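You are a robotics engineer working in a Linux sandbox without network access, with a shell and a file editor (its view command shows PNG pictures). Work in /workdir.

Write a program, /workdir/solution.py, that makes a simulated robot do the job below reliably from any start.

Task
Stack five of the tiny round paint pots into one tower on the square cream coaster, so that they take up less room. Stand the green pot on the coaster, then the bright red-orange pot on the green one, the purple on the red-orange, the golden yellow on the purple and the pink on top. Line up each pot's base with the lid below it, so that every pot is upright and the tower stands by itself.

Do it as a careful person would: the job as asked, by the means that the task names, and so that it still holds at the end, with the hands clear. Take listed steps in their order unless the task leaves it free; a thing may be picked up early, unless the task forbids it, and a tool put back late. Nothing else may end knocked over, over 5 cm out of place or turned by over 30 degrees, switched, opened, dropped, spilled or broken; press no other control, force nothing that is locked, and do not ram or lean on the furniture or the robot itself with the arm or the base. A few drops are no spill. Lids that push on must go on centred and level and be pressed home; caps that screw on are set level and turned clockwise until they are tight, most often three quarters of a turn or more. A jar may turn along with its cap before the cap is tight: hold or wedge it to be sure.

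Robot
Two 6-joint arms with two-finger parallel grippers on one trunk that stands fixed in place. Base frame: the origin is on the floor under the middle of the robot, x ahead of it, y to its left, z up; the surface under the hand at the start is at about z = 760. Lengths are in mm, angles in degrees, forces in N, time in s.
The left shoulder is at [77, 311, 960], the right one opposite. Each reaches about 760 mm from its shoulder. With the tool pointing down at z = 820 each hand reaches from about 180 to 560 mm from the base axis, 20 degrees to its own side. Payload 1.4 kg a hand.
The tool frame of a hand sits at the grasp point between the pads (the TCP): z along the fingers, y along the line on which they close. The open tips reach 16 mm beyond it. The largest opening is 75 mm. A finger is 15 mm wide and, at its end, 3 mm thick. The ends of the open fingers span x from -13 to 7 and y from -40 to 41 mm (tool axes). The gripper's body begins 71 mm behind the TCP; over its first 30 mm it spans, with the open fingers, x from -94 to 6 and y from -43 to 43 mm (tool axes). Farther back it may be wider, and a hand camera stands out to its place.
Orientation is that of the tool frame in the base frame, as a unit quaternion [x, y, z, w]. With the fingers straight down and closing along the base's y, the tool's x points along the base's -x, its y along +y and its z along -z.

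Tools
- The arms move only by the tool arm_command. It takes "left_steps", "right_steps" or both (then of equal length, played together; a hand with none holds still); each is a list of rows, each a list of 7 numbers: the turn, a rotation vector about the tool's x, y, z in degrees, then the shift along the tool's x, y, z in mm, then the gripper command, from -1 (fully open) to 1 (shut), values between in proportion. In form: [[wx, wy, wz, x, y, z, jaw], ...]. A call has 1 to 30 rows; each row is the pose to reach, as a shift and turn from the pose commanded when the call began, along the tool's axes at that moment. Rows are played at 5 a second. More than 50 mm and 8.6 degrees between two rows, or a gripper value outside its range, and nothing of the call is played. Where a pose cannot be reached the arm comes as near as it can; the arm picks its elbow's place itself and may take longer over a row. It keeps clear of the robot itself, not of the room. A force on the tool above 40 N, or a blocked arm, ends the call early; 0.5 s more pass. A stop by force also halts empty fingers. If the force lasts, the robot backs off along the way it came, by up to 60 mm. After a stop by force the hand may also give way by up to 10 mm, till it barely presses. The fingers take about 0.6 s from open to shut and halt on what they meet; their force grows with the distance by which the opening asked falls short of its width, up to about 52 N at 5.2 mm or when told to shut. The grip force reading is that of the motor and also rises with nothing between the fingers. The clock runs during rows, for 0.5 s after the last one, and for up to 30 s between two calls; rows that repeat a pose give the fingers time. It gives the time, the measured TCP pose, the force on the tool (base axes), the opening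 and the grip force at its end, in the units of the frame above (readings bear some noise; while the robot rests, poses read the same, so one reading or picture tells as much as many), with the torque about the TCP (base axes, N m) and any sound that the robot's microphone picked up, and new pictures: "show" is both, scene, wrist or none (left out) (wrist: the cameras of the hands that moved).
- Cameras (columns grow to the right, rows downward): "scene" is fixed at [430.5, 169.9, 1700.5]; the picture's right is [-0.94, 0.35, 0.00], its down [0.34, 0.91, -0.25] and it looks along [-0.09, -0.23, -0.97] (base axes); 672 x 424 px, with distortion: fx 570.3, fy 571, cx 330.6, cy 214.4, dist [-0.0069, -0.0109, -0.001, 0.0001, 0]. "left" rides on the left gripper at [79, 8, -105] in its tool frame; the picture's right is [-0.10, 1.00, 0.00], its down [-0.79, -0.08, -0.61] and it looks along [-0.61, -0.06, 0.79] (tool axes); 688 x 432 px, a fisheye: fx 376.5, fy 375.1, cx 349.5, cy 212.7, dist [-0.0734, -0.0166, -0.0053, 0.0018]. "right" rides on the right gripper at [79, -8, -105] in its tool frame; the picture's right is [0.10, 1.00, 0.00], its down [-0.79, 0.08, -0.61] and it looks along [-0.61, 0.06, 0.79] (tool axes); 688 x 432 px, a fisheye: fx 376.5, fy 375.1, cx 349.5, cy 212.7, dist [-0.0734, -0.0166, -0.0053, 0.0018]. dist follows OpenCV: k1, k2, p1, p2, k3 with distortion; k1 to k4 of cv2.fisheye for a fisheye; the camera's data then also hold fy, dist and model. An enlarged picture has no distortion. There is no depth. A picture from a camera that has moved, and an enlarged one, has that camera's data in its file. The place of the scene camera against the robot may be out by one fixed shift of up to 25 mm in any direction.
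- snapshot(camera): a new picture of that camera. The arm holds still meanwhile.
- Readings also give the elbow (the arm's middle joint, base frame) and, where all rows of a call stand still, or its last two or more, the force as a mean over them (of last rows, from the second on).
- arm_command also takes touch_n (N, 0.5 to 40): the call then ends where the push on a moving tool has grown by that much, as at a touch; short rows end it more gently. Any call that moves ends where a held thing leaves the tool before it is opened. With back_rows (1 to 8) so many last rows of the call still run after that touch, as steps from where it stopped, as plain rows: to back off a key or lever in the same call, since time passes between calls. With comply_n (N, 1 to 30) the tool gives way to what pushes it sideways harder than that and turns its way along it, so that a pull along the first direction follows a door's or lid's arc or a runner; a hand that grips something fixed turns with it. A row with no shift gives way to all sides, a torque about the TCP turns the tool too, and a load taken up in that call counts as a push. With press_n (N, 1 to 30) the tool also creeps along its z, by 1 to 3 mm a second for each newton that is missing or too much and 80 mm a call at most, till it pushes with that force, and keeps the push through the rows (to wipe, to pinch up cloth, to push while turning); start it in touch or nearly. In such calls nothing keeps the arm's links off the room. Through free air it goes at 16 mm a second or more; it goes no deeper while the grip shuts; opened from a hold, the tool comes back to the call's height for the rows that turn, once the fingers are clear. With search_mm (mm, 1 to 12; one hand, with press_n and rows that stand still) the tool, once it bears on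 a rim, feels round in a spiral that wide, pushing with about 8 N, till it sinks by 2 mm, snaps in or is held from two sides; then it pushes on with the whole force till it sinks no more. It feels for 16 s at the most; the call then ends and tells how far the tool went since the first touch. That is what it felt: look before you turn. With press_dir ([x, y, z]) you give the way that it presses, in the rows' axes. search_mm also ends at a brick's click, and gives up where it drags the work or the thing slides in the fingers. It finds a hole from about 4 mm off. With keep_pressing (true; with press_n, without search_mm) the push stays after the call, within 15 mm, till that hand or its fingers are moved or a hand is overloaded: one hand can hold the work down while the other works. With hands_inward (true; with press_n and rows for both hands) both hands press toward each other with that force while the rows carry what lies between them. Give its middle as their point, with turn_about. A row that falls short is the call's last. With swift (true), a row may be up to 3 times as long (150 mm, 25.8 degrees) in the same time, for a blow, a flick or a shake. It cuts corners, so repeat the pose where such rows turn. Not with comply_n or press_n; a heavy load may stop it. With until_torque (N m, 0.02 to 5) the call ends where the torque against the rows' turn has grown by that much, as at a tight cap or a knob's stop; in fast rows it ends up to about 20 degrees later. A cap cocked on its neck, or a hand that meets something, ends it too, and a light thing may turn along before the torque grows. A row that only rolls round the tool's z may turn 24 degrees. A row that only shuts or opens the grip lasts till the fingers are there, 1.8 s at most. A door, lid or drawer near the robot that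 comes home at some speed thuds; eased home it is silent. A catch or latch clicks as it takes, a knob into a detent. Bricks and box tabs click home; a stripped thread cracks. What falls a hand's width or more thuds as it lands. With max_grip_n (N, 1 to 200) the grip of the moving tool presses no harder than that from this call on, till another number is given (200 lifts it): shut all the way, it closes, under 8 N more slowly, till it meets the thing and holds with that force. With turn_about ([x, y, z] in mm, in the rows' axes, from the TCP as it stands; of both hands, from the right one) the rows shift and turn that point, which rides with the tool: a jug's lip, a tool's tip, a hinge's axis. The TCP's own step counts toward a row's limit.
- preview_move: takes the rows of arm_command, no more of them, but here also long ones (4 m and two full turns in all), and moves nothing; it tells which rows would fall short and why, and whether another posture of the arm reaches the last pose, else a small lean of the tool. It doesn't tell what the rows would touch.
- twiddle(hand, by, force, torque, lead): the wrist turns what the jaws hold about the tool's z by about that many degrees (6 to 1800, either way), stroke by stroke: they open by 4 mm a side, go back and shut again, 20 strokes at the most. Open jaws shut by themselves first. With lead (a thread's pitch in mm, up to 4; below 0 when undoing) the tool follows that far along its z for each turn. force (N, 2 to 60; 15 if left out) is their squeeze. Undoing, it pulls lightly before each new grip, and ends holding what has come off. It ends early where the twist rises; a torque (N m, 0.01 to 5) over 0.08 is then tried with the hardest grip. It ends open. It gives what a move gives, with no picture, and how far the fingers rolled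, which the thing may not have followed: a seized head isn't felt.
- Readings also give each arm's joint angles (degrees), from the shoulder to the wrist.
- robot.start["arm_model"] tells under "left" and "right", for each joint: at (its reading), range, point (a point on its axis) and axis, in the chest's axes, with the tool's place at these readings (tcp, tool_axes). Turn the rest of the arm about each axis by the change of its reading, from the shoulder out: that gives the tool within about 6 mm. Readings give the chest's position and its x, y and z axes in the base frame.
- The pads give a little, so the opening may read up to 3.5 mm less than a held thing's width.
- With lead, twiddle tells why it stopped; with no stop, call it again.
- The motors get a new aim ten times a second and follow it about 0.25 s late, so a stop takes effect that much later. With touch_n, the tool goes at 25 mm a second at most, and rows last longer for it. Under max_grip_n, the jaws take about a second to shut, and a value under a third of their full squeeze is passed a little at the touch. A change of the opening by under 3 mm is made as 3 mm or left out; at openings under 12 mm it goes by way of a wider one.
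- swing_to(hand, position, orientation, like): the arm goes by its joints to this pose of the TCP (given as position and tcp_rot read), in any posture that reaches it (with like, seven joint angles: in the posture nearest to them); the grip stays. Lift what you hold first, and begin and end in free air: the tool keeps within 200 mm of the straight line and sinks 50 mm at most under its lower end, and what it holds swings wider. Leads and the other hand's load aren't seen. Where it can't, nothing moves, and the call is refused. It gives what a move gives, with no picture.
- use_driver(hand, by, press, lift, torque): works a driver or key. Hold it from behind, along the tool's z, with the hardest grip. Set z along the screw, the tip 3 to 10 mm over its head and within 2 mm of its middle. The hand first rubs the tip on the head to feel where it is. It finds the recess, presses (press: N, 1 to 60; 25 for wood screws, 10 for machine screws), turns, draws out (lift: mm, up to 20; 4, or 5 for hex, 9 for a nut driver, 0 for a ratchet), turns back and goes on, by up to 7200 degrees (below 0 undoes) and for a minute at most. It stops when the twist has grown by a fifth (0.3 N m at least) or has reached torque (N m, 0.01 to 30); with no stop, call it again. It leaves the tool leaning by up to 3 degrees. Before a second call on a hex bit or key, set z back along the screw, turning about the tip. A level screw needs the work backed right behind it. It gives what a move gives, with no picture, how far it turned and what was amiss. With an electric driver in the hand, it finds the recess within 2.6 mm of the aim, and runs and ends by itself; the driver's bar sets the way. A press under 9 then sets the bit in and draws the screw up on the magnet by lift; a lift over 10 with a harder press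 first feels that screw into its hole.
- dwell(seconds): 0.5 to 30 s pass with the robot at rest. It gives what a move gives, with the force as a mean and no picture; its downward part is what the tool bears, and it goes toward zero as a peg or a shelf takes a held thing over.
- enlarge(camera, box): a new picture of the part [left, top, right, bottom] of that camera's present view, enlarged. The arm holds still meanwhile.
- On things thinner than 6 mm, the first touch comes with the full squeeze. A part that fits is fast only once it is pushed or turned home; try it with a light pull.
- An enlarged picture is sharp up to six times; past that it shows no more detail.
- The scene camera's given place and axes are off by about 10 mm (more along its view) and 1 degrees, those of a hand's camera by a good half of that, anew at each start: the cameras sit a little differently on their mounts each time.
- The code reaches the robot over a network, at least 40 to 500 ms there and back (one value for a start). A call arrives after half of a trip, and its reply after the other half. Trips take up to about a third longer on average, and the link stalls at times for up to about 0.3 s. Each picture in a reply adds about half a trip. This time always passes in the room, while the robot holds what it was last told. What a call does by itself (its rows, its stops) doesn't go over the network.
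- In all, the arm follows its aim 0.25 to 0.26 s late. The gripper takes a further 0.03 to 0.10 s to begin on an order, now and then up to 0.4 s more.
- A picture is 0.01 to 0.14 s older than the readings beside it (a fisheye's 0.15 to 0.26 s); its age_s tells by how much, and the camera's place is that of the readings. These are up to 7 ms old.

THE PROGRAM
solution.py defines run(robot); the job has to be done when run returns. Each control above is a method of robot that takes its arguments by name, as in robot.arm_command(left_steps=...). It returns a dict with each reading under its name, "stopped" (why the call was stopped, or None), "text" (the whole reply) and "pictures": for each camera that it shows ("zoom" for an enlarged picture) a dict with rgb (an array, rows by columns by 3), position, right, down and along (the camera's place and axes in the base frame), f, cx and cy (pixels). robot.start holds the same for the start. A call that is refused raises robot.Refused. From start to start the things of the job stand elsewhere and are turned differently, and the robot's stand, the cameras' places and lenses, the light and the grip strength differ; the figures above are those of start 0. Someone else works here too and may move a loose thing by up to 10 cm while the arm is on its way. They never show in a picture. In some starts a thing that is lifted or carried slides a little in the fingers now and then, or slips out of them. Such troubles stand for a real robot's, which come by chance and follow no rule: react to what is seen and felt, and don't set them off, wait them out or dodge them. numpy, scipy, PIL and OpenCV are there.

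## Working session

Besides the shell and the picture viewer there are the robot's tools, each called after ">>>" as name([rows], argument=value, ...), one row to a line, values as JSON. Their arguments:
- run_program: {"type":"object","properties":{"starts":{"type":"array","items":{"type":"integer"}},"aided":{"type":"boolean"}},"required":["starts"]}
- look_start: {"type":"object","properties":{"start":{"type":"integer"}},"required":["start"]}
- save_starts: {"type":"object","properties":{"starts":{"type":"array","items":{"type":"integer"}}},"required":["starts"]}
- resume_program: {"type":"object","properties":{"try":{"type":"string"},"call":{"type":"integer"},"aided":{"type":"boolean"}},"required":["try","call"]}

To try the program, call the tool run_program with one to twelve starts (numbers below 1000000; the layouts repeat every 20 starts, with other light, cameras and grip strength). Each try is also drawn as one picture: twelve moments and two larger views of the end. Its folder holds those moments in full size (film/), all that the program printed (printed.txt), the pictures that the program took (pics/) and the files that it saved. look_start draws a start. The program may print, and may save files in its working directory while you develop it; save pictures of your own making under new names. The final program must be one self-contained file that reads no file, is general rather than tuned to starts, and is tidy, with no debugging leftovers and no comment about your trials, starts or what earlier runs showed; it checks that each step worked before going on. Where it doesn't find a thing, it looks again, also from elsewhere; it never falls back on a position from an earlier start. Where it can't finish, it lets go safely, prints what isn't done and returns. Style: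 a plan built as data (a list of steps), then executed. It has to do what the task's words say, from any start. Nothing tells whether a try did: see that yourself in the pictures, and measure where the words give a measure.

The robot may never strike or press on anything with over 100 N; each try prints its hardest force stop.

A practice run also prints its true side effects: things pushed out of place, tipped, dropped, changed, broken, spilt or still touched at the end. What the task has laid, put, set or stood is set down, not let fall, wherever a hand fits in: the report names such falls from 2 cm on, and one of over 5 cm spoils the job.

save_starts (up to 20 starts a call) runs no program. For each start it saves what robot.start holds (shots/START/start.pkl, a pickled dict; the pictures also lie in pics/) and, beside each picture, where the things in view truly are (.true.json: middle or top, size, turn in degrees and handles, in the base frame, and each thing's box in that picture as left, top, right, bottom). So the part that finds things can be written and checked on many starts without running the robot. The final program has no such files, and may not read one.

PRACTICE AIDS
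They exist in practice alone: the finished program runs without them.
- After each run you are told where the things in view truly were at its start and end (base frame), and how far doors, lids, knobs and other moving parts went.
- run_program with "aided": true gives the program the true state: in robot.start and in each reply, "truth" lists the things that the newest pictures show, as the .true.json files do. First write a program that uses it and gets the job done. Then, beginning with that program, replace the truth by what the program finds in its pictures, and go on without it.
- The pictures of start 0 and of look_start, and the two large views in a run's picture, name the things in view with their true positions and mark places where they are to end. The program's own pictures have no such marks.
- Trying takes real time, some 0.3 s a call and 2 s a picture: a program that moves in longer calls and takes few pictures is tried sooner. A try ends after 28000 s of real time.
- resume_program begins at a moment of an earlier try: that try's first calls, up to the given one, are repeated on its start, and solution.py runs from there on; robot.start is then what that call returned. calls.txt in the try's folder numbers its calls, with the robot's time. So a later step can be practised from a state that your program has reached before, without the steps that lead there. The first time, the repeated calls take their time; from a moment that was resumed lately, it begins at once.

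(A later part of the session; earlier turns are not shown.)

View /workdir/tmp/m_right_0.png

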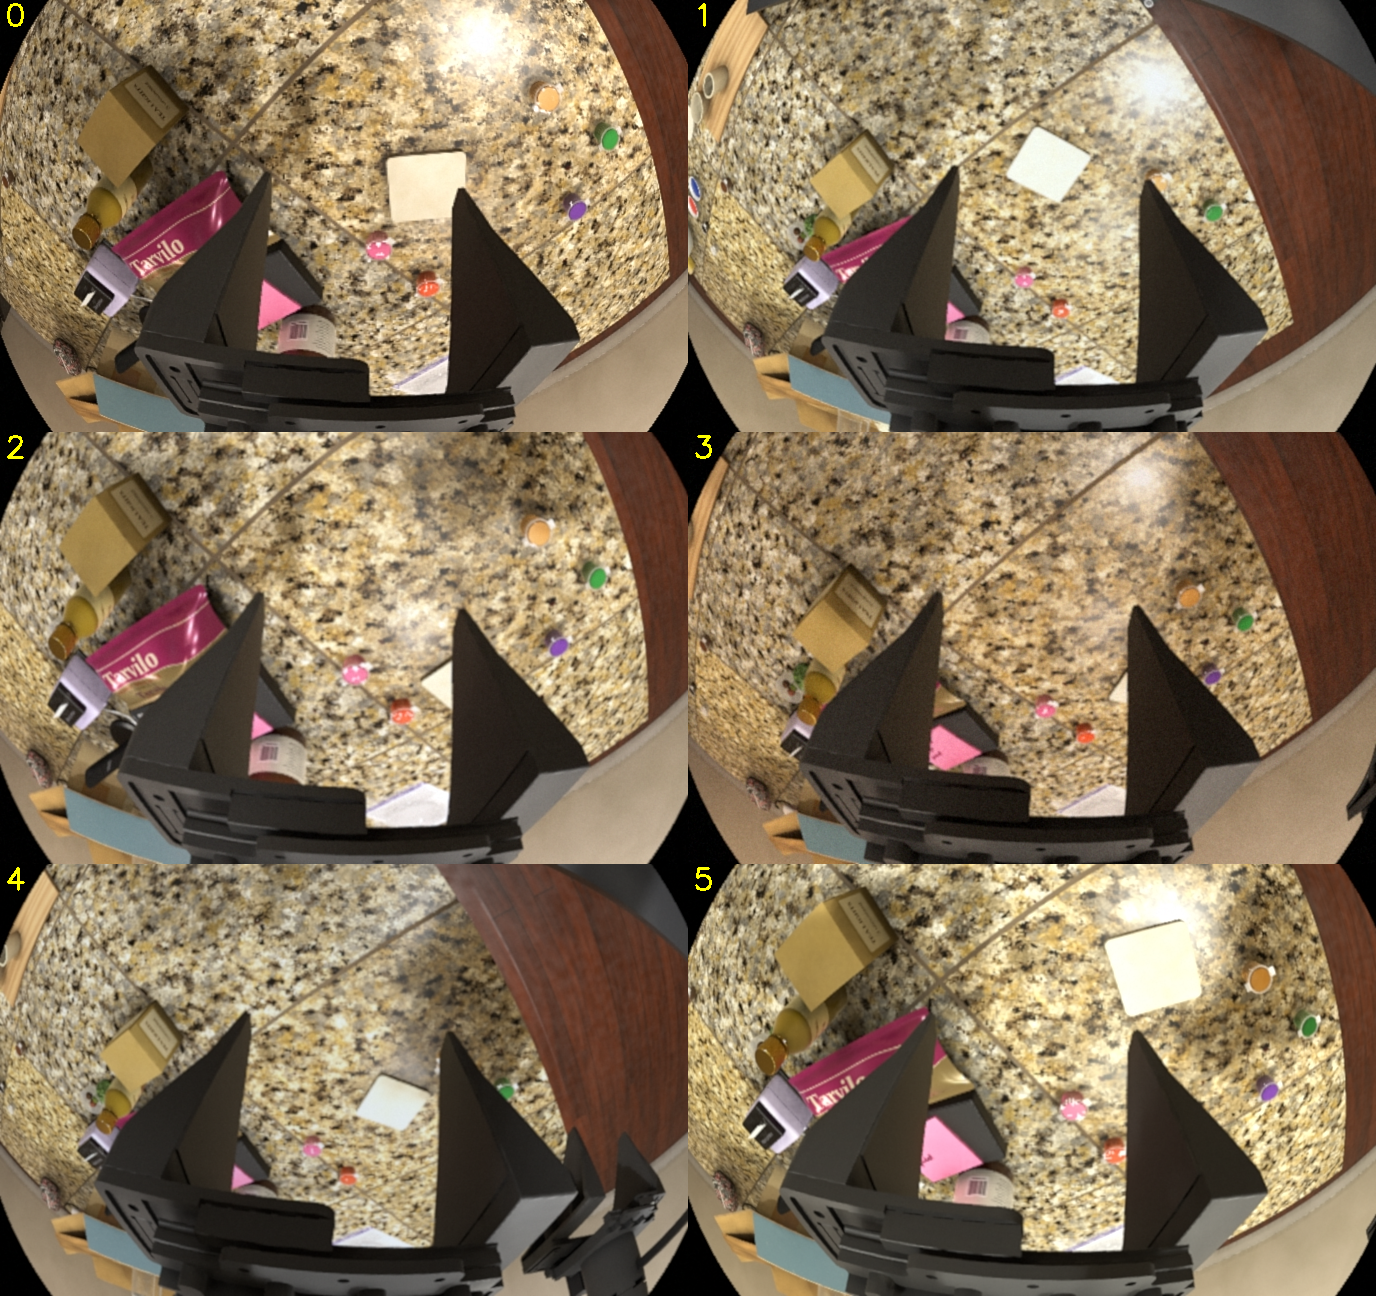

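```bash
cd /workdir && python3 -c "
import pickle,cv2,numpy as np,json
rows=[]
for i in [2,3,4,5,8,9,10,14]:
  row=[]
  s=pickle.load(open(f'shots/{i}/start.pkl','rb'))
  for cam in ['left','right']:
    T={t['name']:t for t in json.load(open(f'shots/{i}/pics/000_{cam}.true.json'))['things']}
    im=np.pad(s['pictures'][cam]['rgb'][:,:,::-1],((40,40),(40,40),(0,0)))
    for c in ['green','orange','purple','yellow','pink']:
        t=T.get(c+' paint pot')
        if t and 'box' in t:
            b=t['box'];x=(b[0]+b[2])//2+40;y=(b[1]+b[3])//2+40
            row.append(cv2.resize(im[y-35:y+35,x-35:x+35],(140,140),interpolation=cv2.INTER_CUBIC))
        else: row.append(np.zeros((140,140,3),np.uint8))
  rows.append(np.hstack(row))
cv2.imwrite('tmp/a.png',np.vstack(rows))
"
```

```text
(no output)
```

View /workdir/tmp/a.png

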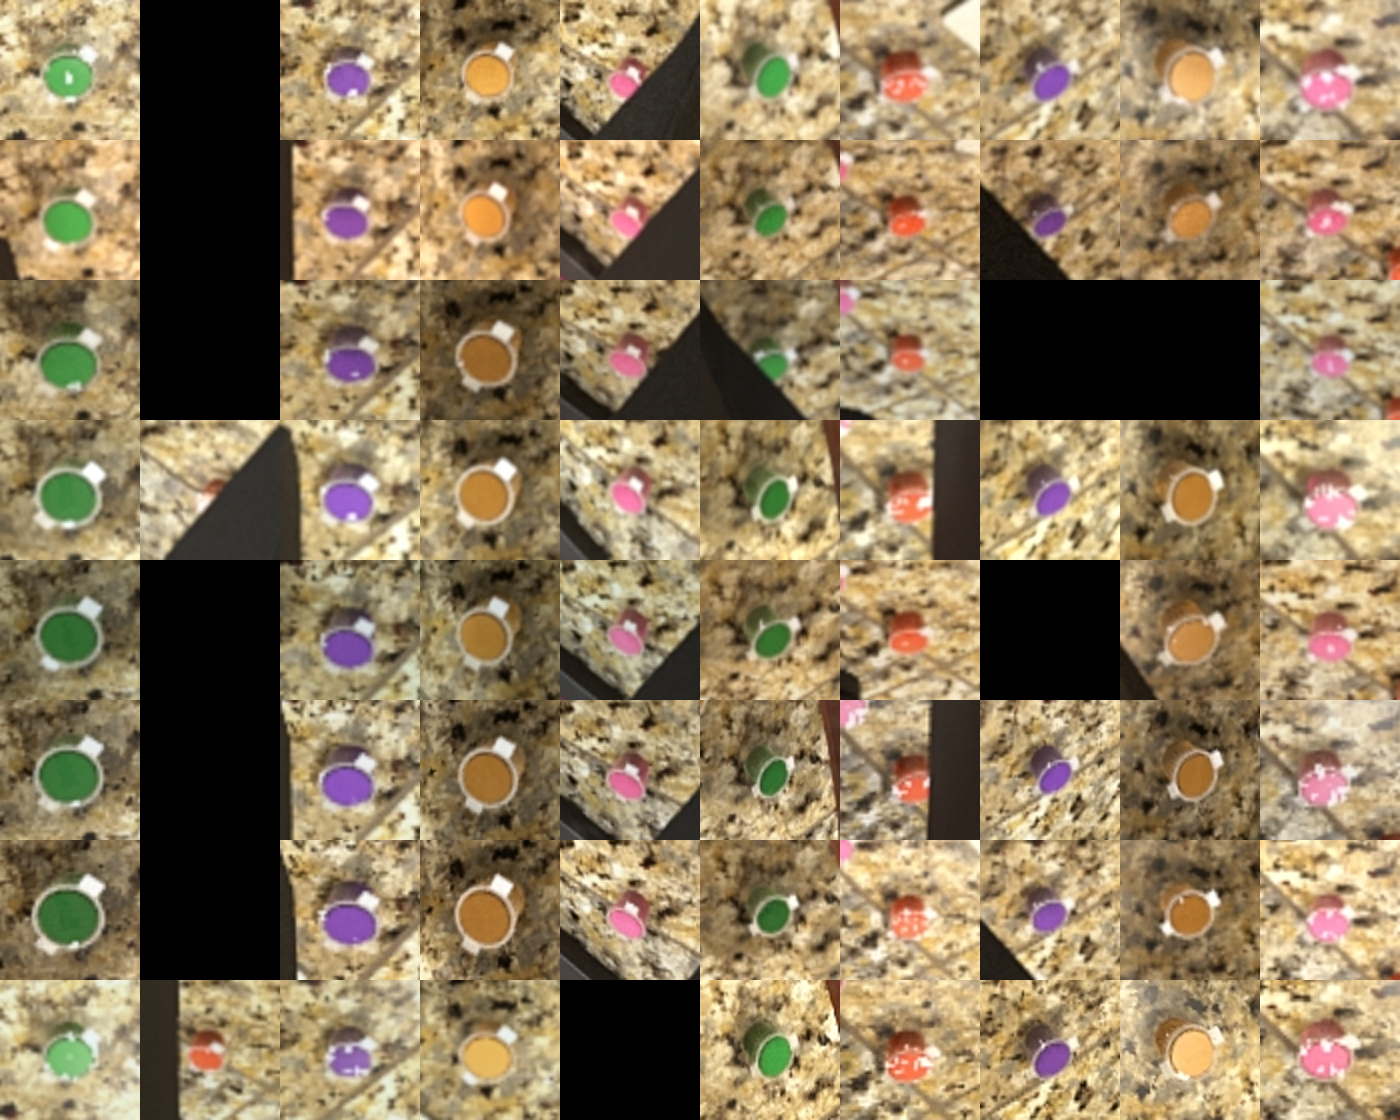

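```bash
cd /workdir && cat > kin.py <<'EOF'
import numpy as np, pickle
from scipy.spatial.transform import Rotation as Rot
from scipy.optimize import least_squares
class Model:
    def __init__(s, start, hand):
        m=start['arm_model'][hand]
        s.idx=[i for i,a in enumerate(m['axis']) if np.linalg.norm(a)>.5]
        A=np.array(start['chest axes']).T; c=np.array(start['chest position'])
        s.q0=np.radians(m['at'])[s.idx]; s.rng=np.radians(m['range'])[s.idx]
        s.pt=np.array(m['point'])[s.idx]@A.T+c; s.ax=np.array(m['axis'])[s.idx]@A.T
        s.ax/=np.linalg.norm(s.ax,axis=1)[:,None]
        s.tcp=A@np.array(m['tcp'])+c; s.R=Rot.from_matrix(A@np.array(m['tool_axes']).T).as_matrix()
    def fk(s,q):
        R=np.eye(3);t=np.zeros(3);P=[];A=[]
        for p,a,d in zip(s.pt,s.ax,q-s.q0):
            P.append(R@p+t);A.append(R@a)
            r=Rot.from_rotvec(a*d).as_matrix()
            t=R@(p-r@p)+t;R=R@r
        return R@s.tcp+t,R@s.R,np.array(P),np.array(A)
    def ik(s,p,R,q=None):
        q=(s.q0 if q is None else q).copy()
        for _ in range(60):
            pp,RR,P,A=s.fk(q)
            e=np.r_[p-pp,200*Rot.from_matrix(R@RR.T).as_rotvec()]
            if np.linalg.norm(e)<.05:break
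            J=np.vstack([np.cross(A,pp-P).T,200*A.T])
            d=np.linalg.solve(J.T@J+25*np.eye(6),J.T@e)
            q=np.clip(q+d*min(1,.4/np.abs(d).max()),s.rng[:,0],s.rng[:,1])
        return q,np.linalg.norm(e)
def tool(head,tilt):
    return (Rot.from_euler('z',head,degrees=True)*Rot.from_euler('y',180-tilt,degrees=True)).as_matrix()
if __name__=='__main__':
    s=pickle.load(open('shots/0/start.pkl','rb'))
    print(tool(0,30).round(2))
    for hand,b in [('right',(60,-300)),('left',(60,300))]:
        m=Model(s,hand)
        for p in [(622,-28,778),(566,-85,778),(516,120,778),(516,49,778),(431,134,778),(583,-24,790),(583,-24,900),(371,-185,790),(371,-185,900),(332,-21,778)]:
            p=np.array(p,float);h=np.degrees(np.arctan2(p[1]-b[1],p[0]-b[0]))
            out=[]
            for t in [0,10,20,30,40]:
                q,e=m.ik(p,tool(h,t))
                out.append(f"{t}:{np.degrees(q[1:4]).round().astype(int)}" if e<1 else f"{t}:--{e:.0f}")
            print(hand,p,f"h{h:.0f} d{np.hypot(*(p[:2]-b)):.0f}",*out)
EOF
python3 kin.py; python3 - <<'EOF'
import json
for n in ['green paint pot','green paint pot lid']:
  for i in [1,2,3]:
    print([t for t in json.load(open(f'/workdir/shots/{i}/pics/000_scene.true.json'))['things'] if t['name']==n])
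EOF
```

```text
[[-0.87  0.    0.5 ]
 [ 0.    1.    0.  ]
 [-0.5   0.   -0.87]]
right [622. -28. 778.] h26 d624 0:--128 10:--89 20:--49 30:--9 40:[67 54 19]
right [566. -85. 778.] h23 d550 0:--59 10:--20 20:[66 49 45] 30:[55 72 22] 40:[49 89  2]
right [516. 120. 778.] h43 d620 0:--124 10:--84 20:--45 30:--4 40:[65 57 18]
right [516.  49. 778.] h37 d574 0:--81 10:--42 20:[83 14 63] 30:[62 60 28] 40:[54 79  7]
right [431. 134. 778.] h49 d571 0:--78 10:--39 20:[78 26 57] 30:[61 62 27] 40:[53 80  6]
right [583. -24. 790.] h28 d591 0:--98 10:--59 20:--20 30:[66 48 36] 40:[57 71 12]
right [583. -24. 900.] h28 d591 0:--88 10:--60 20:--38 30:--1 40:[49 60 31]
right [ 371. -185.  790.] h20 d332 0:[ 35 105  41] 10:[ 27 117  26] 20:[ 20 128  12] 30:[ 15 139  -4] 40:[ 13 149 -22]
right [ 371. -185.  900.] h20 d332 0:[25 93 63] 10:[ 16 104  50] 20:[  7 116  37] 30:[ -1 127  24] 40:[ -8 137  11]
right [332. -21. 778.] h46 d390 0:[47 86 47] 10:[ 38 100  31] 20:[ 32 113  15] 30:[ 27 125  -2] 40:[ 24 136 -20]
left [622. -28. 778.] h-30 d651 0:--153 10:--106 20:--74 30:--35 40:[79 30 31]
left [566. -85. 778.] h-37 d636 0:--139 10:--99 20:--58 30:--18 40:[71 46 23]
left [516. 120. 778.] h-22 d490 0:[84 14 83] 10:[60 59 50] 20:[50 80 30] 30:[43 95 11] 40:[ 39 108  -7]
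left [516.  49. 778.] h-29 d521 0:--32 10:[72 37 62] 20:[57 66 37] 30:[49 84 17] 40:[44 99 -3]
left [431. 134. 778.] h-24 d406 0:[50 79 50] 10:[42 95 34] 20:[ 34 108  17] 30:[ 29 120   0] 40:[ 27 131 -18]
left [583. -24. 790.] h-32 d615 0:--116 10:--82 20:--42 30:[83 14 53] 40:[63 59 18]
left [583. -24. 900.] h-32 d615 0:--117 10:--103 20:--66 30:--27 40:[57 44 39]
left [ 371. -185.  790.] h-57 d576 0:--86 10:--45 20:--4 30:[61 58 31] 40:[53 78  9]
left [ 371. -185.  900.] h-57 d576 0:--81 10:--64 20:--31 30:[58 39 53] 40:[45 67 28]
left [332. -21. 778.] h-50 d421 0:[54 73 53] 10:[44 90 36] 20:[ 37 104  19] 30:[ 32 117   2] 40:[ 29 128 -17]
[{'name': 'green paint pot', 'centre': [396.0, 99.0, 769.0], 'size': [24.0, 24.0, 18.0], 'yaw': 135.0, 'tilt': 0, 'foot_top_z': [760.0, 777.0], 'box': [233, 273, 250, 291]}]
[{'name': 'green paint pot', 'centre': [396.0, 99.0, 769.0], 'size': [24.0, 24.0, 18.0], 'yaw': 135.0, 'tilt': 0, 'foot_top_z': [760.0, 777.0], 'box': [370, 214, 386, 233]}]
[{'name': 'green paint pot', 'centre': [431.0, 134.0, 769.0], 'size': [24.0, 24.0, 18.0], 'yaw': 135.0, 'tilt': 0, 'foot_top_z': [760.0, 777.0], 'box': [378, 294, 395, 311]}]
[{'name': 'green paint pot lid', 'centre': [396.0, 99.0, 779.0], 'handles': [[407.0, 88.0, 779.0]], 'moves': 'turns', 'axis': [-0.71, -0.71, 0.0], 'pivot': [384.0, 111.0, 778.0], 'now': -0.0, 'shut_open': [0.0, 150.0], 'box': [233, 270, 249, 291]}]
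[{'name': 'green paint pot lid', 'centre': [396.0, 99.0, 779.0], 'handles': [[407.0, 88.0, 779.0]], 'moves': 'turns', 'axis': [-0.71, -0.71, 0.0], 'pivot': [384.0, 111.0, 778.0], 'now': -0.0, 'shut_open': [0.0, 150.0], 'box': [370, 214, 387, 233]}]
[{'name': 'green paint pot lid', 'centre': [432.0, 134.0, 779.0], 'handles': [[442.0, 123.0, 779.0]], 'moves': 'turns', 'axis': [-0.71, -0.71, 0.0], 'pivot': [419.0, 147.0, 778.0], 'now': -0.0, 'shut_open': [0.0, 150.0], 'box': [374, 293, 397, 311]}]
```

```bash
cd /workdir && cat > explore_base.py <<'EOF'
import numpy as np, pickle, time, os
from scipy.spatial.transform import Rotation as Rot
def tool(head,tilt):
    return (Rot.from_euler('z',head,degrees=True)*Rot.from_euler('y',180-tilt,degrees=True)).as_matrix()
class X:
    def __init__(s,robot):
        s.r=robot; s.log=[('start',{},robot.start)]; s.last=robot.start
        s.cmd={h:(np.array(robot.start[h+'_position'],float),Rot.from_quat(robot.start[h+'_tcp_rot']).as_matrix()) for h in ('left','right')}
        s.jaw={'left':-1,'right':-1}
    def call(s,name,**k):
        o=getattr(s.r,name)(**k); s.log.append((name,k,o))
        if 'right_position' in o or 'left_position' in o: s.last={**s.last,**o}
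        return o
    def pose(s,h): return np.array(s.last[h+'_position']),Rot.from_quat(s.last[h+'_tcp_rot']).as_matrix()
    def move(s,h,p=None,R=None,jaw=None,step=30,hold=0,tag='',**k):
        p0,R0=s.cmd[h]
        p=p0 if p is None else np.array(p,float); R=R0 if R is None else R
        if jaw is not None: s.jaw[h]=jaw
        d=R0.T@(p-p0); w=Rot.from_matrix(R0.T@R).as_rotvec(degrees=True)
        n=int(max(1,np.ceil(np.linalg.norm(d)/step),np.ceil(np.linalg.norm(w)/7)))
        rows=[[*(w*min(i,n)/n),*(d*min(i,n)/n),s.jaw[h]] for i in range(1,n+1+hold)]
        o=s.call('arm_command',**{h+'_steps':[[float(x) for x in r] for r in rows]},**k)
        s.cmd[h]=(p,R)
        pp,RR=s.pose(h)
        print(len(s.log)-1,tag,h,'t',o['time_s'],'cmd',p.round(1),'err',(pp-p).round(1),'rot',Rot.from_matrix(RR@R.T).as_rotvec(degrees=True).round(1),'F',o[h+'_wrist_force'],'w',o[h+'_grip_width'],o[h+'_grasp_force'],'q',o[h+'_joint angles'],o['stopped'] or '')
        return o
    def save(s):
        pickle.dump(s.log,open('log.pkl','wb'))
EOF
cat > e1.py <<'EOF'
def run(robot):
    x=X(robot)
    print(os.getcwd(), os.listdir('.'))
    try:
        T={t['name']:t for t in robot.start['truth']}
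        P=np.array(T['yellow paint pot']['centre'])
        h='right'
        o=x.move(h,P+[0,0,110],tool(45,0),show='both'); print(o['text'])
        o=x.move(h,P+[0,0,60],tool(45,0),show='wrist')
        o=x.move(h,P+[0,0,60],tool(45,30),show='both')
        o=x.move(h,P+[0,0,30],tool(45,30),show='wrist')
        o=x.call('enlarge',camera='right',box=[270,110,450,290]); print(o['text']); print({k:(v if k!='rgb' else v.shape) for k,v in o['pictures']['zoom'].items()})
        # left hand as a side observer
        x.move('left',[330,200,900],tool(-70,35))
        x.move('left',[345,130,815],tool(-75,40),show='wrist')
        o=x.call('enlarge',camera='left',box=[200,60,500,360])
        o=x.move(h,P+[0,0,12],tool(45,30),jaw=-.3,show='wrist',hold=2)
        o=x.call('enlarge',camera='right',box=[270,110,450,290])
        o=x.call('snapshot',camera='left'); print(o['text'])
        o=x.call('enlarge',camera='left',box=[250,100,450,300])
        print(x.call('dwell',seconds=2)['text'])
        p=P+[0,0,40]
        x.move(h,p,hold=2)
        for ax in range(3):
            for d in [1,1,1,1,1,1,-1,-1,-1,-1,-1,-1,-1,-1,1,1]:
                p=p+np.eye(3)[ax]*d
                x.move(h,p,hold=1)
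        x.move(h,P+[0,0,100])
    finally:
        x.save()
EOF
cat explore_base.py e1.py > solution.py
```

```text
(no output)
```

>>> run_program(starts=[0], aided=true)

```text
start 0: the program ran to its end; ended at 65 s after 63 calls; force stops 0; side effects: none; picture: runs/002_start0/film.png
truly, at the start (base frame, mm): green paint pot middle [396.0, 99.0, 769.0], turned 135.0 degrees; square clay coaster middle [467.0, -79.0, 764.0], turned -83.0 degrees; orange paint pot middle [587.0, -64.0, 769.0], turned 135.0 degrees; purple paint pot middle [481.0, 85.0, 769.0], turned 135.0 degrees; yellow paint pot middle [368.0, 14.0, 769.0], turned 135.0 degrees; pink paint pot middle [530.0, -120.0, 769.0], turned 135.0 degrees; yellow paint pot lid middle [368.0, 14.0, 779.0], turned to -0.0 degrees (shut 0.0, open 150.0); tea light carton lid middle [382.0, -329.0, 829.0], turned to -0.0 degrees (shut 0.0, open 170.0); pink paint pot lid middle [531.0, -121.0, 779.0], turned to -0.0 degrees (shut 0.0, open 150.0); tea light carton middle [381.0, -327.0, 794.0], turned 125.0 degrees; lid middle [442.0, -360.0, 868.0], turned 135.0 degrees; oil bottle middle [442.0, -360.0, 816.0], turned 135.0 degrees; toffee bag middle [525.0, -320.0, 785.0], turned 120.0 degrees; orange paint pot lid middle [587.0, -64.0, 779.0], turned to -0.0 degrees (shut 0.0, open 150.0); green paint pot lid middle [396.0, 99.0, 779.0], turned to -0.0 degrees (shut 0.0, open 150.0); purple paint pot lid middle [481.0, 84.0, 779.0], turned to -0.0 degrees (shut 0.0, open 150.0)
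truly, at the end (base frame, mm): green paint pot middle [396.0, 99.0, 769.0], turned 135.0 degrees; square clay coaster middle [467.0, -79.0, 764.0], turned -83.0 degrees; orange paint pot middle [587.0, -64.0, 769.0], turned 135.0 degrees; purple paint pot middle [481.0, 85.0, 769.0], turned 135.0 degrees; yellow paint pot middle [368.0, 14.0, 769.0], turned 135.0 degrees; pink paint pot middle [530.0, -120.0, 769.0], turned 135.0 degrees; green paint pot lid middle [396.0, 99.0, 779.0], turned to -0.0 degrees (shut 0.0, open 150.0); yellow paint pot lid middle [368.0, 14.0, 779.0], turned to -0.0 degrees (shut 0.0, open 150.0); purple paint pot lid middle [481.0, 84.0, 779.0], turned to -0.0 degrees (shut 0.0, open 150.0); pink paint pot lid middle [531.0, -121.0, 779.0], turned to -0.0 degrees (shut 0.0, open 150.0); orange paint pot lid middle [587.0, -64.0, 779.0], turned to -0.0 degrees (shut 0.0, open 150.0); tea light carton lid middle [382.0, -329.0, 829.0], turned to -0.0 degrees (shut 0.0, open 170.0); tea light carton middle [381.0, -327.0, 794.0], turned 125.0 degrees; lid middle [663.0, -199.0, 880.0], turned 129.0 degrees; sticky note pad middle [607.0, -255.0, 784.0], turned 130.0 degrees; toffee bag middle [525.0, -320.0, 785.0], turned 120.0 degrees
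truly, parts that move: yellow paint pot lid turns from 0 (shut) to 150 (open) degrees: -0 at the start, -0 to -0 on the way, -0 at the end; tea light carton lid turns from 0 (shut) to 170 (open) degrees: -0 at the start, -0 to -0 on the way, -0 at the end; pink paint pot lid turns from 0 (shut) to 150 (open) degrees: -0 at the start, -0 to -0 on the way, -0 at the end; orange paint pot lid turns from 0 (shut) to 150 (open) degrees: -0 at the start, -0 to -0 on the way, -0 at the end; green paint pot lid turns from 0 (shut) to 150 (open) degrees: -0 at the start, -0 to -0 on the way, -0 at the end; purple paint pot lid turns from 0 (shut) to 150 (open) degrees: -0 at the start, -0 to -0 on the way, -0 at the end
, 109.2, 10.4, 90.3, 0.5] 
48  right t 50.2 cmd [368.  14. 811.] err [-1.4  0.  -5.3] rot [-0.3  0.4  0.1] F [2.2, 2.3, -2.2] w 49.0 0.1 q [45.7, 31.0, 0.0, 109.2, 10.4, 90.3, 0.5] 
49  right t 51.2 cmd [368.  14. 812.] err [-1.6 -0.2 -5.7] rot [-0.3  0.4  0.1] F [1.2, 1.3, -2.6] w 49.0 0.0 q [45.7, 30.9, 0.0, 109.2, 10.4, 90.3, 0.5] 
50  right t 52.2 cmd [368.  14. 813.] err [-1.6 -0.2 -6.6] rot [-0.3  0.4  0.1] F [1.6, 1.7, -1.9] w 49.0 0.0 q [45.7, 30.9, 0.0, 109.2, 10.4, 90.3, 0.5] 
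51  right t 53.2 cmd [368.  14. 814.] err [-1.9 -0.5 -6.4] rot [-0.5  0.4  0.1] F [0.0, 0.7, -2.7] w 49.0 0.0 q [45.7, 30.7, 0.0, 109.2, 10.7, 90.3, 0.5] 
52  right t 54.2 cmd [368.  14. 815.] err [-1.8 -0.3 -6.6] rot [-0.4  0.3  0.1] F [1.1, 1.0, -2.1] w 49.0 0.0 q [45.7, 30.5, 0.0, 109.2, 10.8, 90.3, 0.5] 
53  right t 55.2 cmd [368.  14. 814.] err [-1.8 -0.2 -5.5] rot [-0.4  0.3  0.1] F [0.0, 0.5, -1.8] w 49.0 0.0 q [45.7, 30.5, 0.0, 109.2, 10.8, 90.3, 0.5] 
54  right t 56.2 cmd [368.  14. 813.] err [-1.5 -0.6 -4.6] rot [-0.4  0.3  0.1] F [-0.2, 0.7, -1.2] w 49.0 0.2 q [45.7, 30.5, 0.0, 109.2, 10.8, 90.3, 0.5] 
55  right t 57.2 cmd [368.  14. 812.] err [-1.7 -0.4 -3.7] rot [-0.4  0.3  0.1] F [0.8, 0.9, -1.0] w 49.0 0.1 q [45.7, 30.5, 0.0, 109.2, 10.7, 90.3, 0.5] 
56  right t 58.2 cmd [368.  14. 811.] err [-1.7 -0.4 -2.6] rot [-0.4  0.3  0.1] F [1.3, -0.4, -0.8] w 49.0 0.0 q [45.7, 30.5, 0.0, 109.2, 10.7, 90.3, 0.5] 
57  right t 59.2 cmd [368.  14. 810.] err [-0.9 -0.4 -1.2] rot [-0.2  0.2  0. ] F [3.8, 4.5, -0.7] w 49.0 0.0 q [45.6, 30.5, 0.0, 109.2, 10.6, 90.3, 0.5] 
58  right t 60.2 cmd [368.  14. 809.] err [-0.7  0.  -0.2] rot [-0.2  0.2  0.1] F [1.1, 2.0, 0.1] w 49.0 0.1 q [45.7, 30.5, 0.0, 109.2, 10.4, 90.3, 0.5] 
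59  right t 61.3 cmd [368.  14. 808.] err [-0.5  0.2  0.8] rot [-0.1  0.1  0.2] F [0.9, 0.4, 0.2] w 49.0 0.0 q [45.7, 30.5, 0.0, 109.2, 10.3, 90.3, 0.5] 
60  right t 62.3 cmd [368.  14. 807.] err [0.  0.9 1.9] rot [-0.  -0.   0.1] F [0.8, -0.1, 0.4] w 49.0 0.0 q [45.7, 30.6, 0.0, 109.3, 10.2, 90.3, 0.5] 
61  right t 63.3 cmd [368.  14. 808.] err [0.3 0.6 0.9] rot [-0.  -0.   0.1] F [0.0, 1.5, 0.1] w 49.0 0.1 q [45.7, 30.5, 0.0, 109.3, 10.2, 90.3, 0.5] 
62  right t 64.3 cmd [368.  14. 809.] err [0.1 0.8 0. ] rot [-0.  -0.   0.1] F [-1.1, -1.1, -0.3] w 49.0 0.1 q [45.7, 30.5, 0.0, 109.2, 10.2, 90.3, 0.5] 
63  right t 65.3 cmd [368.  14. 869.] err [-1.7  0.  -5.9] rot [-0.5  0.4  0.2] F [0.4, -0.7, -3.6] w 49.0 0.2 q [45.7, 24.7, 0.0, 103.8, 22.3, 90.2, 0.5]
```

```bash
cd /workdir && ls runs/002_start0 runs/002_start0/pics; cut -c1-200 runs/002_start0/printed.txt | grep -v '^left_\|^chest' | head -130
```

```text
runs/002_start0:
calls.txt
film
film.png
log.pkl
pics
printed.txt
solution.py

runs/002_start0/pics:
000_left.json
000_left.png
000_right.json
000_right.png
000_scene.json
000_scene.png
001_right.json
001_right.png
001_scene.json
001_scene.png
002_right.json
002_right.png
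003_right.json
003_right.png
003_scene.json
003_scene.png
004_right.json
004_right.png
005_zoom.json
005_zoom.png
007_left.json
007_left.png
009_zoom.json
009_zoom.png
010_right.json
010_right.png
011_zoom.json
011_zoom.png
012_left.json
012_left.png
013_zoom.json
013_zoom.png
/workdir/runs/002_start0 ['.link', 'solution.py', 'printed.txt', 'pics']
1  right t 2.0 cmd [368.  14. 879.] err [-1.1 -1.5  3.7] rot [ 0.7 -0.5 -0.3] F [-9.5, -9.1, -2.7] w 75.1 0.1 q [45.4, 51.5, 0.0, 52.5, 75.3, 89.8, 0.7] 
time_s: 2.0
right_position: [366.9, 12.5, 882.7]
right_tcp_rot: [-0.38, 0.925, 0.004, 0.006]
right_wrist_force: [-9.5, -9.1, -2.7]
right_moment: [0.08, -0.01, -0.04]
right_grip_width: 75.1
right_grasp_force: 0.1
right_joint angles: [45.4, 51.5, 0.0, 52.5, 75.3, 89.8, 0.7]
right_elbow: [219.2, -139.0, 1124.0]
right joints allow a turn about the tool's z of: [120.0, -120.0]
2  right t 3.1 cmd [368.  14. 829.] err [1.9 1.4 7.5] rot [ 0.9 -0.6 -0.3] F [1.3, 2.6, 3.2] w 75.1 0.0 q [45.3, 53.5, 0.0, 59.3, 66.1, 89.8, 0.7] 
3  right t 4.7 cmd [368.  14. 829.] err [ 0.4 -0.6 -4. ] rot [-0.4  0.4 -0.1] F [4.8, 5.8, -0.7] w 75.1 0.1 q [45.6, 28.7, 0.0, 107.5, 14.2, 90.4, 0.7] 
4  right t 5.6 cmd [368.  14. 799.] err [1.4 0.8 6. ] rot [ 0.6 -0.7 -0.2] F [0.1, 0.4, 1.8] w 75.1 0.1 q [45.6, 30.8, 0.0, 110.3, 8.0, 90.4, 0.7] 
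3.60 times; it has an f, cx and cy of its own
{'position': array([288.3, -76.1, 854.4]), 'right': array([-0.7598,  0.6481, -0.051 ]), 'down': array([0.201 , 0.3088, 0.9297]), 'along': array([ 0.6183,  0.6961, -0.365 ]), 'f': 1354.4, 'cx': 301.8, 
6  left t 8.9 cmd [330. 200. 900.] err [1.3 1.8 4.5] rot [ 0.  -0.4  0.6] F [-0.1, 0.0, 2.9] w 75.1 0.1 q [9.7, -6.3, 0.0, 130.2, 36.3, 60.3, -54.5] 
7  left t 10.3 cmd [345. 130. 815.] err [1.7 3.6 2.8] rot [ 0.4 -0.4 -0.1] F [-2.0, 2.4, 3.1] w 75.1 0.1 q [19.9, 11.6, 0.0, 137.1, 5.6, 58.6, -48.0] 
9  right t 11.7 cmd [368.  14. 781.] err [1.6 1.1 4.9] rot [ 0.4 -0.3  0. ] F [0.7, 1.3, 0.9] w 49.0 0.1 q [45.5, 33.7, 0.0, 110.8, 5.1, 90.3, 0.5] 
taken
time_s: 14.9
right_position: [369.5, 14.9, 785.6]
right_tcp_rot: [-0.369, 0.891, 0.101, 0.243]
right_wrist_force: [0.3, -0.5, 1.2]
right_mean force: [0.35, 0.55, 1.59]
right_moment: [-0.07, 0.02, -0.01]
right_grip_width: 49.0
right_grasp_force: 0.0
right_joint angles: [45.5, 33.7, 0.0, 110.8, 5.0, 90.3, 0.5]
right_elbow: [177.0, -181.0, 1180.1]
14  right t 16.1 cmd [368.  14. 809.] err [-3.7 -3.7 -9.1] rot [-0.9  0.8  0. ] F [0.0, -0.4, -2.7] w 49.0 0.0 q [45.6, 31.3, 0.0, 110.0, 9.9, 90.3, 0.4] 
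15  right t 17.1 cmd [369.  14. 809.] err [-3.4 -3.5 -8.3] rot [-0.8  0.7 -0.1] F [-0.1, 0.1, -1.7] w 49.0 0.0 q [45.5, 31.3, 0.0, 109.8, 9.9, 90.3, 0.4] 
16  right t 18.1 cmd [370.  14. 809.] err [-3.1 -3.1 -7.1] rot [-0.7  0.6 -0.1] F [0.6, -0.1, -2.6] w 49.0 0.1 q [45.4, 31.3, 0.0, 109.5, 10.1, 90.3, 0.4] 
17  right t 19.1 cmd [371.  14. 809.] err [-3.1 -2.6 -6.3] rot [-0.6  0.5 -0. ] F [0.0, 0.1, -2.0] w 49.0 0.0 q [45.4, 31.3, 0.0, 109.4, 10.1, 90.3, 0.3] 
18  right t 20.1 cmd [372.  14. 809.] err [-3.1 -1.5 -4.9] rot [-0.5  0.3 -0.1] F [-1.1, -1.1, -1.9] w 49.0 0.0 q [45.4, 31.3, 0.0, 109.0, 10.3, 90.3, 0.3] 
19  right t 21.1 cmd [373.  14. 809.] err [-2.6 -1.2 -4. ] rot [-0.4  0.2 -0. ] F [-1.5, -0.8, -1.6] w 49.0 0.1 q [45.3, 31.4, 0.0, 108.8, 10.3, 90.2, 0.2] 
20  right t 22.1 cmd [374.  14. 809.] err [-1.4 -0.7 -2.3] rot [-0.3  0.  -0.2] F [-1.3, -0.5, -0.9] w 49.0 0.1 q [45.1, 31.3, 0.0, 108.4, 10.5, 90.2, 0.1] 
21  right t 23.1 cmd [373.  14. 809.] err [-0.6 -0.4 -2.2] rot [-0.3  0.1 -0. ] F [-0.8, 0.4, -0.9] w 49.0 0.1 q [45.2, 31.3, 0.0, 108.4, 10.6, 90.2, 0.1] 
22  right t 24.1 cmd [372.  14. 809.] err [ 0.2 -0.2 -2.2] rot [-0.3  0.1 -0. ] F [0.0, 0.9, -0.4] w 49.0 0.1 q [45.2, 31.3, 0.0, 108.4, 10.5, 90.2, 0.1] 
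23  right t 25.1 cmd [371.  14. 809.] err [ 0.9  0.1 -2. ] rot [-0.3  0.1 -0. ] F [1.5, 2.0, -0.4] w 49.0 0.0 q [45.3, 31.3, 0.0, 108.4, 10.5, 90.2, 0.1] 
24  right t 26.1 cmd [370.  14. 809.] err [ 0.6 -0.7 -3.1] rot [-0.3  0.1  0.1] F [2.2, 3.7, -0.9] w 49.0 0.1 q [45.3, 31.3, 0.0, 108.6, 10.5, 90.2, 0.1] 
25  right t 27.1 cmd [369.  14. 809.] err [ 1.1  0.  -3. ] rot [-0.4  0.2  0.1] F [3.0, 1.7, -0.7] w 49.0 0.1 q [45.4, 31.3, 0.0, 108.6, 10.6, 90.3, 0.2] 
26  right t 28.1 cmd [368.  14. 809.] err [ 0.6 -1.5 -4.4] rot [-0.6  0.4  0.2] F [2.9, 1.9, -1.8] w 49.0 0.1 q [45.5, 31.3, 0.0, 108.9, 10.5, 90.3, 0.2] 
27  right t 29.1 cmd [367.  14. 809.] err [ 0.7 -1.8 -3.9] rot [-0.6  0.4  0.2] F [3.4, 2.3, -0.7] w 49.0 0.1 q [45.5, 31.1, 0.0, 109.2, 10.5, 90.3, 0.3] 
28  right t 30.1 cmd [366.  14. 809.] err [ 0.7 -2.5 -4.8] rot [-0.6  0.5  0.2] F [3.8, 2.4, -2.2] w 49.0 0.0 q [45.5, 31.0, 0.0, 109.5, 10.3, 90.3, 0.3] 
29  right t 31.1 cmd [367.  14. 809.] err [-0.4 -2.5 -4.9] rot [-0.6  0.5  0.2] F [0.9, 0.6, -1.5] w 49.0 0.1 q [45.5, 31.0, 0.0, 109.5, 10.3, 90.3, 0.3] 
30  right t 32.2 cmd [368.  14. 809.] err [-1.2 -2.6 -4.8] rot [-0.6  0.5  0.2] F [1.7, 1.5, -0.2] w 49.0 0.0 q [45.5, 31.0, 0.0, 109.5, 10.3, 90.3, 0.3] 
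31  right t 33.2 cmd [368.  15. 809.] err [-1.3 -3.5 -4.7] rot [-0.6  0.5  0.2] F [0.4, 0.2, -1.4] w 49.0 0.0 q [45.5, 31.0, 0.0, 109.5, 10.3, 90.3, 0.3] 
32  right t 34.2 cmd [368.  16. 809.] err [-1.3 -3.8 -4.3] rot [-0.6  0.4  0.2] F [-0.2, -2.5, -1.0] w 49.0 0.1 q [45.6, 31.0, 0.0, 109.4, 10.3, 90.3, 0.3] 
33  right t 35.2 cmd [368.  17. 809.] err [-0.8 -4.2 -3.4] rot [-0.5  0.3  0.2] F [-1.6, -2.1, -1.4] w 49.0 0.1 q [45.6, 31.0, 0.0, 109.2, 10.3, 90.3, 0.3] 
34  right t 36.2 cmd [368.  18. 809.] err [-1.  -2.8 -2.4] rot [-0.3  0.2  0.3] F [-0.8, -2.0, -0.8] w 49.0 0.1 q [45.8, 31.0, 0.0, 109.0, 10.3, 90.3, 0.5] 
35  right t 37.2 cmd [368.  19. 809.] err [ 0.2 -2.5 -1.5] rot [-0.1  0.2  0.2] F [-1.9, -2.0, -0.5] w 49.0 0.1 q [45.8, 31.0, 0.0, 108.7, 10.4, 90.3, 0.5] 
36  right t 38.2 cmd [368.  20. 809.] err [-0.4 -2.4 -0.9] rot [0.  0.1 0.2] F [-1.4, -2.4, 0.0] w 49.0 0.1 q [46.0, 31.0, 0.0, 108.6, 10.4, 90.3, 0.7] 
37  right t 39.2 cmd [368.  19. 809.] err [-0.3 -1.5 -0.9] rot [0.  0.1 0.2] F [-0.7, -2.3, -0.7] w 49.0 0.0 q [46.0, 31.0, 0.0, 108.6, 10.4, 90.3, 0.7] 
38  right t 40.2 cmd [368.  18. 809.] err [-0.2 -0.5 -0.8] rot [0.  0.1 0.2] F [-1.2, -1.6, -0.3] w 49.0 0.1 q [45.9, 31.0, 0.0, 108.6, 10.4, 90.3, 0.7] 
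39  right t 41.2 cmd [368.  17. 809.] err [ 0.2  0.3 -0.7] rot [0.  0.1 0.2] F [0.9, -0.4, 0.4] w 49.0 0.1 q [45.9, 31.0, 0.0, 108.6, 10.4, 90.3, 0.6] 
40  right t 42.2 cmd [368.  16. 809.] err [ 0.5  0.9 -0.7] rot [0.  0.1 0.2] F [1.3, 1.5, -0.3] w 49.0 0.1 q [45.8, 31.0, 0.0, 108.6, 10.4, 90.3, 0.6] 
41  right t 43.2 cmd [368.  15. 809.] err [ 0.4  1.9 -0.8] rot [0.  0.1 0.2] F [1.4, 1.7, -0.2] w 49.0 0.1 q [45.8, 31.0, 0.0, 108.6, 10.4, 90.3, 0.6] 
42  right t 44.2 cmd [368.  14. 809.] err [ 0.4  1.8 -1.5] rot [-0.1  0.2  0. ] F [0.8, 1.7, 0.5] w 49.0 0.2 q [45.7, 31.0, 0.0, 108.8, 10.4, 90.3, 0.6] 
43  right t 45.2 cmd [368.  13. 809.] err [-0.6  0.9 -3.1] rot [-0.3  0.4  0.1] F [1.5, 2.3, -0.1] w 49.0 0.0 q [45.7, 31.0, 0.0, 109.1, 10.3, 90.3, 0.5] 
44  right t 46.2 cmd [368.  12. 809.] err [-0.6  1.9 -3.2] rot [-0.4  0.3  0. ] F [2.1, 3.5, -0.2] w 49.0 0.0 q [45.6, 31.0, 0.0, 109.1, 10.3, 90.3, 0.5] 
45  right t 47.2 cmd [368.  13. 809.] err [-1.3  0.7 -3.5] rot [-0.5  0.4  0.1] F [1.1, 3.1, -1.0] w 49.0 0.1 q [45.7, 31.0, 0.0, 109.2, 10.4, 90.3, 0.5] 
46  right t 48.2 cmd [368.  14. 809.] err [-1.4 -0.1 -3.5] rot [-0.5  0.4  0.1] F [2.5, 0.7, -0.4] w 49.0 0.0 q [45.7, 31.0, 0.0, 109.2, 10.4, 90.3, 0.5] 
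47  right t 49.2 cmd [368.  14. 810.] err [-1.4 -0.1 -4.4] rot [-0.5  0.4  0.1] F [1.3, 2.2, -0.9] w 49.0 0.1 q [45.7, 31.0, 0.0, 109.2, 10.4, 90.3, 0.5] 
48  right t 50.2 cmd [368.  14. 811.] err [-1.4  0.  -5.3] rot [-0.3  0.4  0.1] F [2.2, 2.3, -2.2] w 49.0 0.1 q [45.7, 31.0, 0.0, 109.2, 10.4, 90.3, 0.5] 
49  right t 51.2 cmd [368.  14. 812.] err [-1.6 -0.2 -5.7] rot [-0.3  0.4  0.1] F [1.2, 1.3, -2.6] w 49.0 0.0 q [45.7, 30.9, 0.0, 109.2, 10.4, 90.3, 0.5] 
50  right t 52.2 cmd [368.  14. 813.] err [-1.6 -0.2 -6.6] rot [-0.3  0.4  0.1] F [1.6, 1.7, -1.9] w 49.0 0.0 q [45.7, 30.9, 0.0, 109.2, 10.4, 90.3, 0.5] 
51  right t 53.2 cmd [368.  14. 814.] err [-1.9 -0.5 -6.4] rot [-0.5  0.4  0.1] F [0.0, 0.7, -2.7] w 49.0 0.0 q [45.7, 30.7, 0.0, 109.2, 10.7, 90.3, 0.5] 
52  right t 54.2 cmd [368.  14. 815.] err [-1.8 -0.3 -6.6] rot [-0.4  0.3  0.1] F [1.1, 1.0, -2.1] w 49.0 0.0 q [45.7, 30.5, 0.0, 109.2, 10.8, 90.3, 0.5] 
53  right t 55.2 cmd [368.  14. 814.] err [-1.8 -0.2 -5.5] rot [-0.4  0.3  0.1] F [0.0, 0.5, -1.8] w 49.0 0.0 q [45.7, 30.5, 0.0, 109.2, 10.8, 90.3, 0.5] 
54  right t 56.2 cmd [368.  14. 813.] err [-1.5 -0.6 -4.6] rot [-0.4  0.3  0.1] F [-0.2, 0.7, -1.2] w 49.0 0.2 q [45.7, 30.5, 0.0, 109.2, 10.8, 90.3, 0.5] 
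55  right t 57.2 cmd [368.  14. 812.] err [-1.7 -0.4 -3.7] rot [-0.4  0.3  0.1] F [0.8, 0.9, -1.0] w 49.0 0.1 q [45.7, 30.5, 0.0, 109.2, 10.7, 90.3, 0.5] 
56  right t 58.2 cmd [368.  14. 811.] err [-1.7 -0.4 -2.6] rot [-0.4  0.3  0.1] F [1.3, -0.4, -0.8] w 49.0 0.0 q [45.7, 30.5, 0.0, 109.2, 10.7, 90.3, 0.5] 
57  right t 59.2 cmd [368.  14. 810.] err [-0.9 -0.4 -1.2] rot [-0.2  0.2  0. ] F [3.8, 4.5, -0.7] w 49.0 0.0 q [45.6, 30.5, 0.0, 109.2, 10.6, 90.3, 0.5] 
58  right t 60.2 cmd [368.  14. 809.] err [-0.7  0.  -0.2] rot [-0.2  0.2  0.1] F [1.1, 2.0, 0.1] w 49.0 0.1 q [45.7, 30.5, 0.0, 109.2, 10.4, 90.3, 0.5] 
59  right t 61.3 cmd [368.  14. 808.] err [-0.5  0.2  0.8] rot [-0.1  0.1  0.2] F [0.9, 0.4, 0.2] w 49.0 0.0 q [45.7, 30.5, 0.0, 109.2, 10.3, 90.3, 0.5] 
60  right t 62.3 cmd [368.  14. 807.] err [0.  0.9 1.9] rot [-0.  -0.   0.1] F [0.8, -0.1, 0.4] w 49.0 0.0 q [45.7, 30.6, 0.0, 109.3, 10.2, 90.3, 0.5] 
61  right t 63.3 cmd [368.  14. 808.] err [0.3 0.6 0.9] rot [-0.  -0.   0.1] F [0.0, 1.5, 0.1] w 49.0 0.1 q [45.7, 30.5, 0.0, 109.3, 10.2, 90.3, 0.5] 
62  right t 64.3 cmd [368.  14. 809.] err [0.1 0.8 0. ] rot [-0.  -0.   0.1] F [-1.1, -1.1, -0.3] w 49.0 0.1 q [45.7, 30.5, 0.0, 109.2, 10.2, 90.3, 0.5] 
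63  right t 65.3 cmd [368.  14. 869.] err [-1.7  0.  -5.9] rot [-0.5  0.4  0.2] F [0.4, -0.7, -3.6] w 49.0 0.2 q [45.7, 24.7, 0.0, 103.8, 22.3, 90.2, 0.5] 
```

```bash
cd /workdir && cat > mont.py <<'EOF'
import sys,cv2,numpy as np
def mont(ims,cols=2,W=688,H=None,out='tmp/a.png',labels=None):
    R=[]
    H=H or max(int(i.shape[0]*min(1,W/i.shape[1])) for i in ims)
    for k,i in enumerate(ims):
        s=min(W/i.shape[1],H/i.shape[0]); i=cv2.resize(i,None,fx=s,fy=s,interpolation=cv2.INTER_AREA if s<1 else cv2.INTER_CUBIC)
        c=np.zeros((H,W,3),np.uint8); c[:i.shape[0],:i.shape[1]]=i[:H,:W]
        if labels: cv2.putText(c,str(labels[k]),(4,16),0,.55,(0,255,255),2)
        R.append(c)
    while len(R)%cols: R.append(R[0]*0)
    cv2.imwrite(out,np.vstack([np.hstack(R[j:j+cols]) for j in range(0,len(R),cols)]))
if __name__=='__main__':
    d=sys.argv[1]; cols=int(sys.argv[2]); n=sys.argv[3:]
    mont([cv2.imread(f'{d}/pics/{x}.png') for x in n],cols,W=1376//cols,labels=n)
EOF
python3 mont.py runs/002_start0 2 002_right 004_right 005_zoom 011_zoom 012_left 013_zoom; cat runs/002_start0/pics/0{05,11,13}_zoom.json;  cat runs/002_start0/pics/004_right.json; python3 -c "
import cv2
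for n in ['005','009','011','013']: print(cv2.imread(f'/workdir/runs/002_start0/pics/{n}_zoom.png').shape)"; head -20 runs/002_start0/calls.txt | cut -c1-150
```

```text
{"position": [288.3, -76.1, 854.4], "right": [-0.7598, 0.6481, -0.051], "down": [0.201, 0.3088, 0.9297], "along": [0.6183, 0.6961, -0.365], "f": 1354.4, "cx": 301.8, "cy": 395.0, "age_s": 0.18}{"position": [289.2, -76.3, 836.0], "right": [-0.763, 0.6443, -0.051], "down": [0.2038, 0.3147, 0.9271], "along": [0.6134, 0.6971, -0.3713], "f": 1354.4, "cx": 301.8, "cy": 395.0, "age_s": 0.183}{"position": [320.1, 259.9, 847.0], "right": [0.9803, 0.1841, 0.071], "down": [-0.0278, -0.2279, 0.9733], "along": [0.1954, -0.9562, -0.2183], "f": 1207.8, "cx": 342.0, "cy": 390.0, "age_s": 0.218}{"position": [288.3, -76.1, 854.3], "right": [-0.7599, 0.648, -0.051], "down": [0.2008, 0.3087, 0.9297], "along": [0.6183, 0.6962, -0.3648], "f": 376.5, "cx": 349.5, "cy": 212.7, "fy": 375.1, "dist": [-0.0734, -0.0166, -0.0053, 0.0018], "model": "fisheye", "age_s": 0.19}(688, 688, 3)
(688, 688, 3)
(688, 688, 3)
(688, 688, 3)
1 2.0 s arm_command
2 3.1 s arm_command
3 4.7 s arm_command
4 5.6 s arm_command
5 5.8 s enlarge
6 8.9 s arm_command
7 10.3 s arm_command
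8 10.5 s enlarge
9 11.7 s arm_command
10 11.9 s enlarge
11 12.0 s snapshot
12 12.2 s enlarge
13 14.9 s dwell
14 16.1 s arm_command
15 17.1 s arm_command
16 18.1 s arm_command
17 19.1 s arm_command
18 20.1 s arm_command
19 21.1 s arm_command
20 22.1 s arm_command
```

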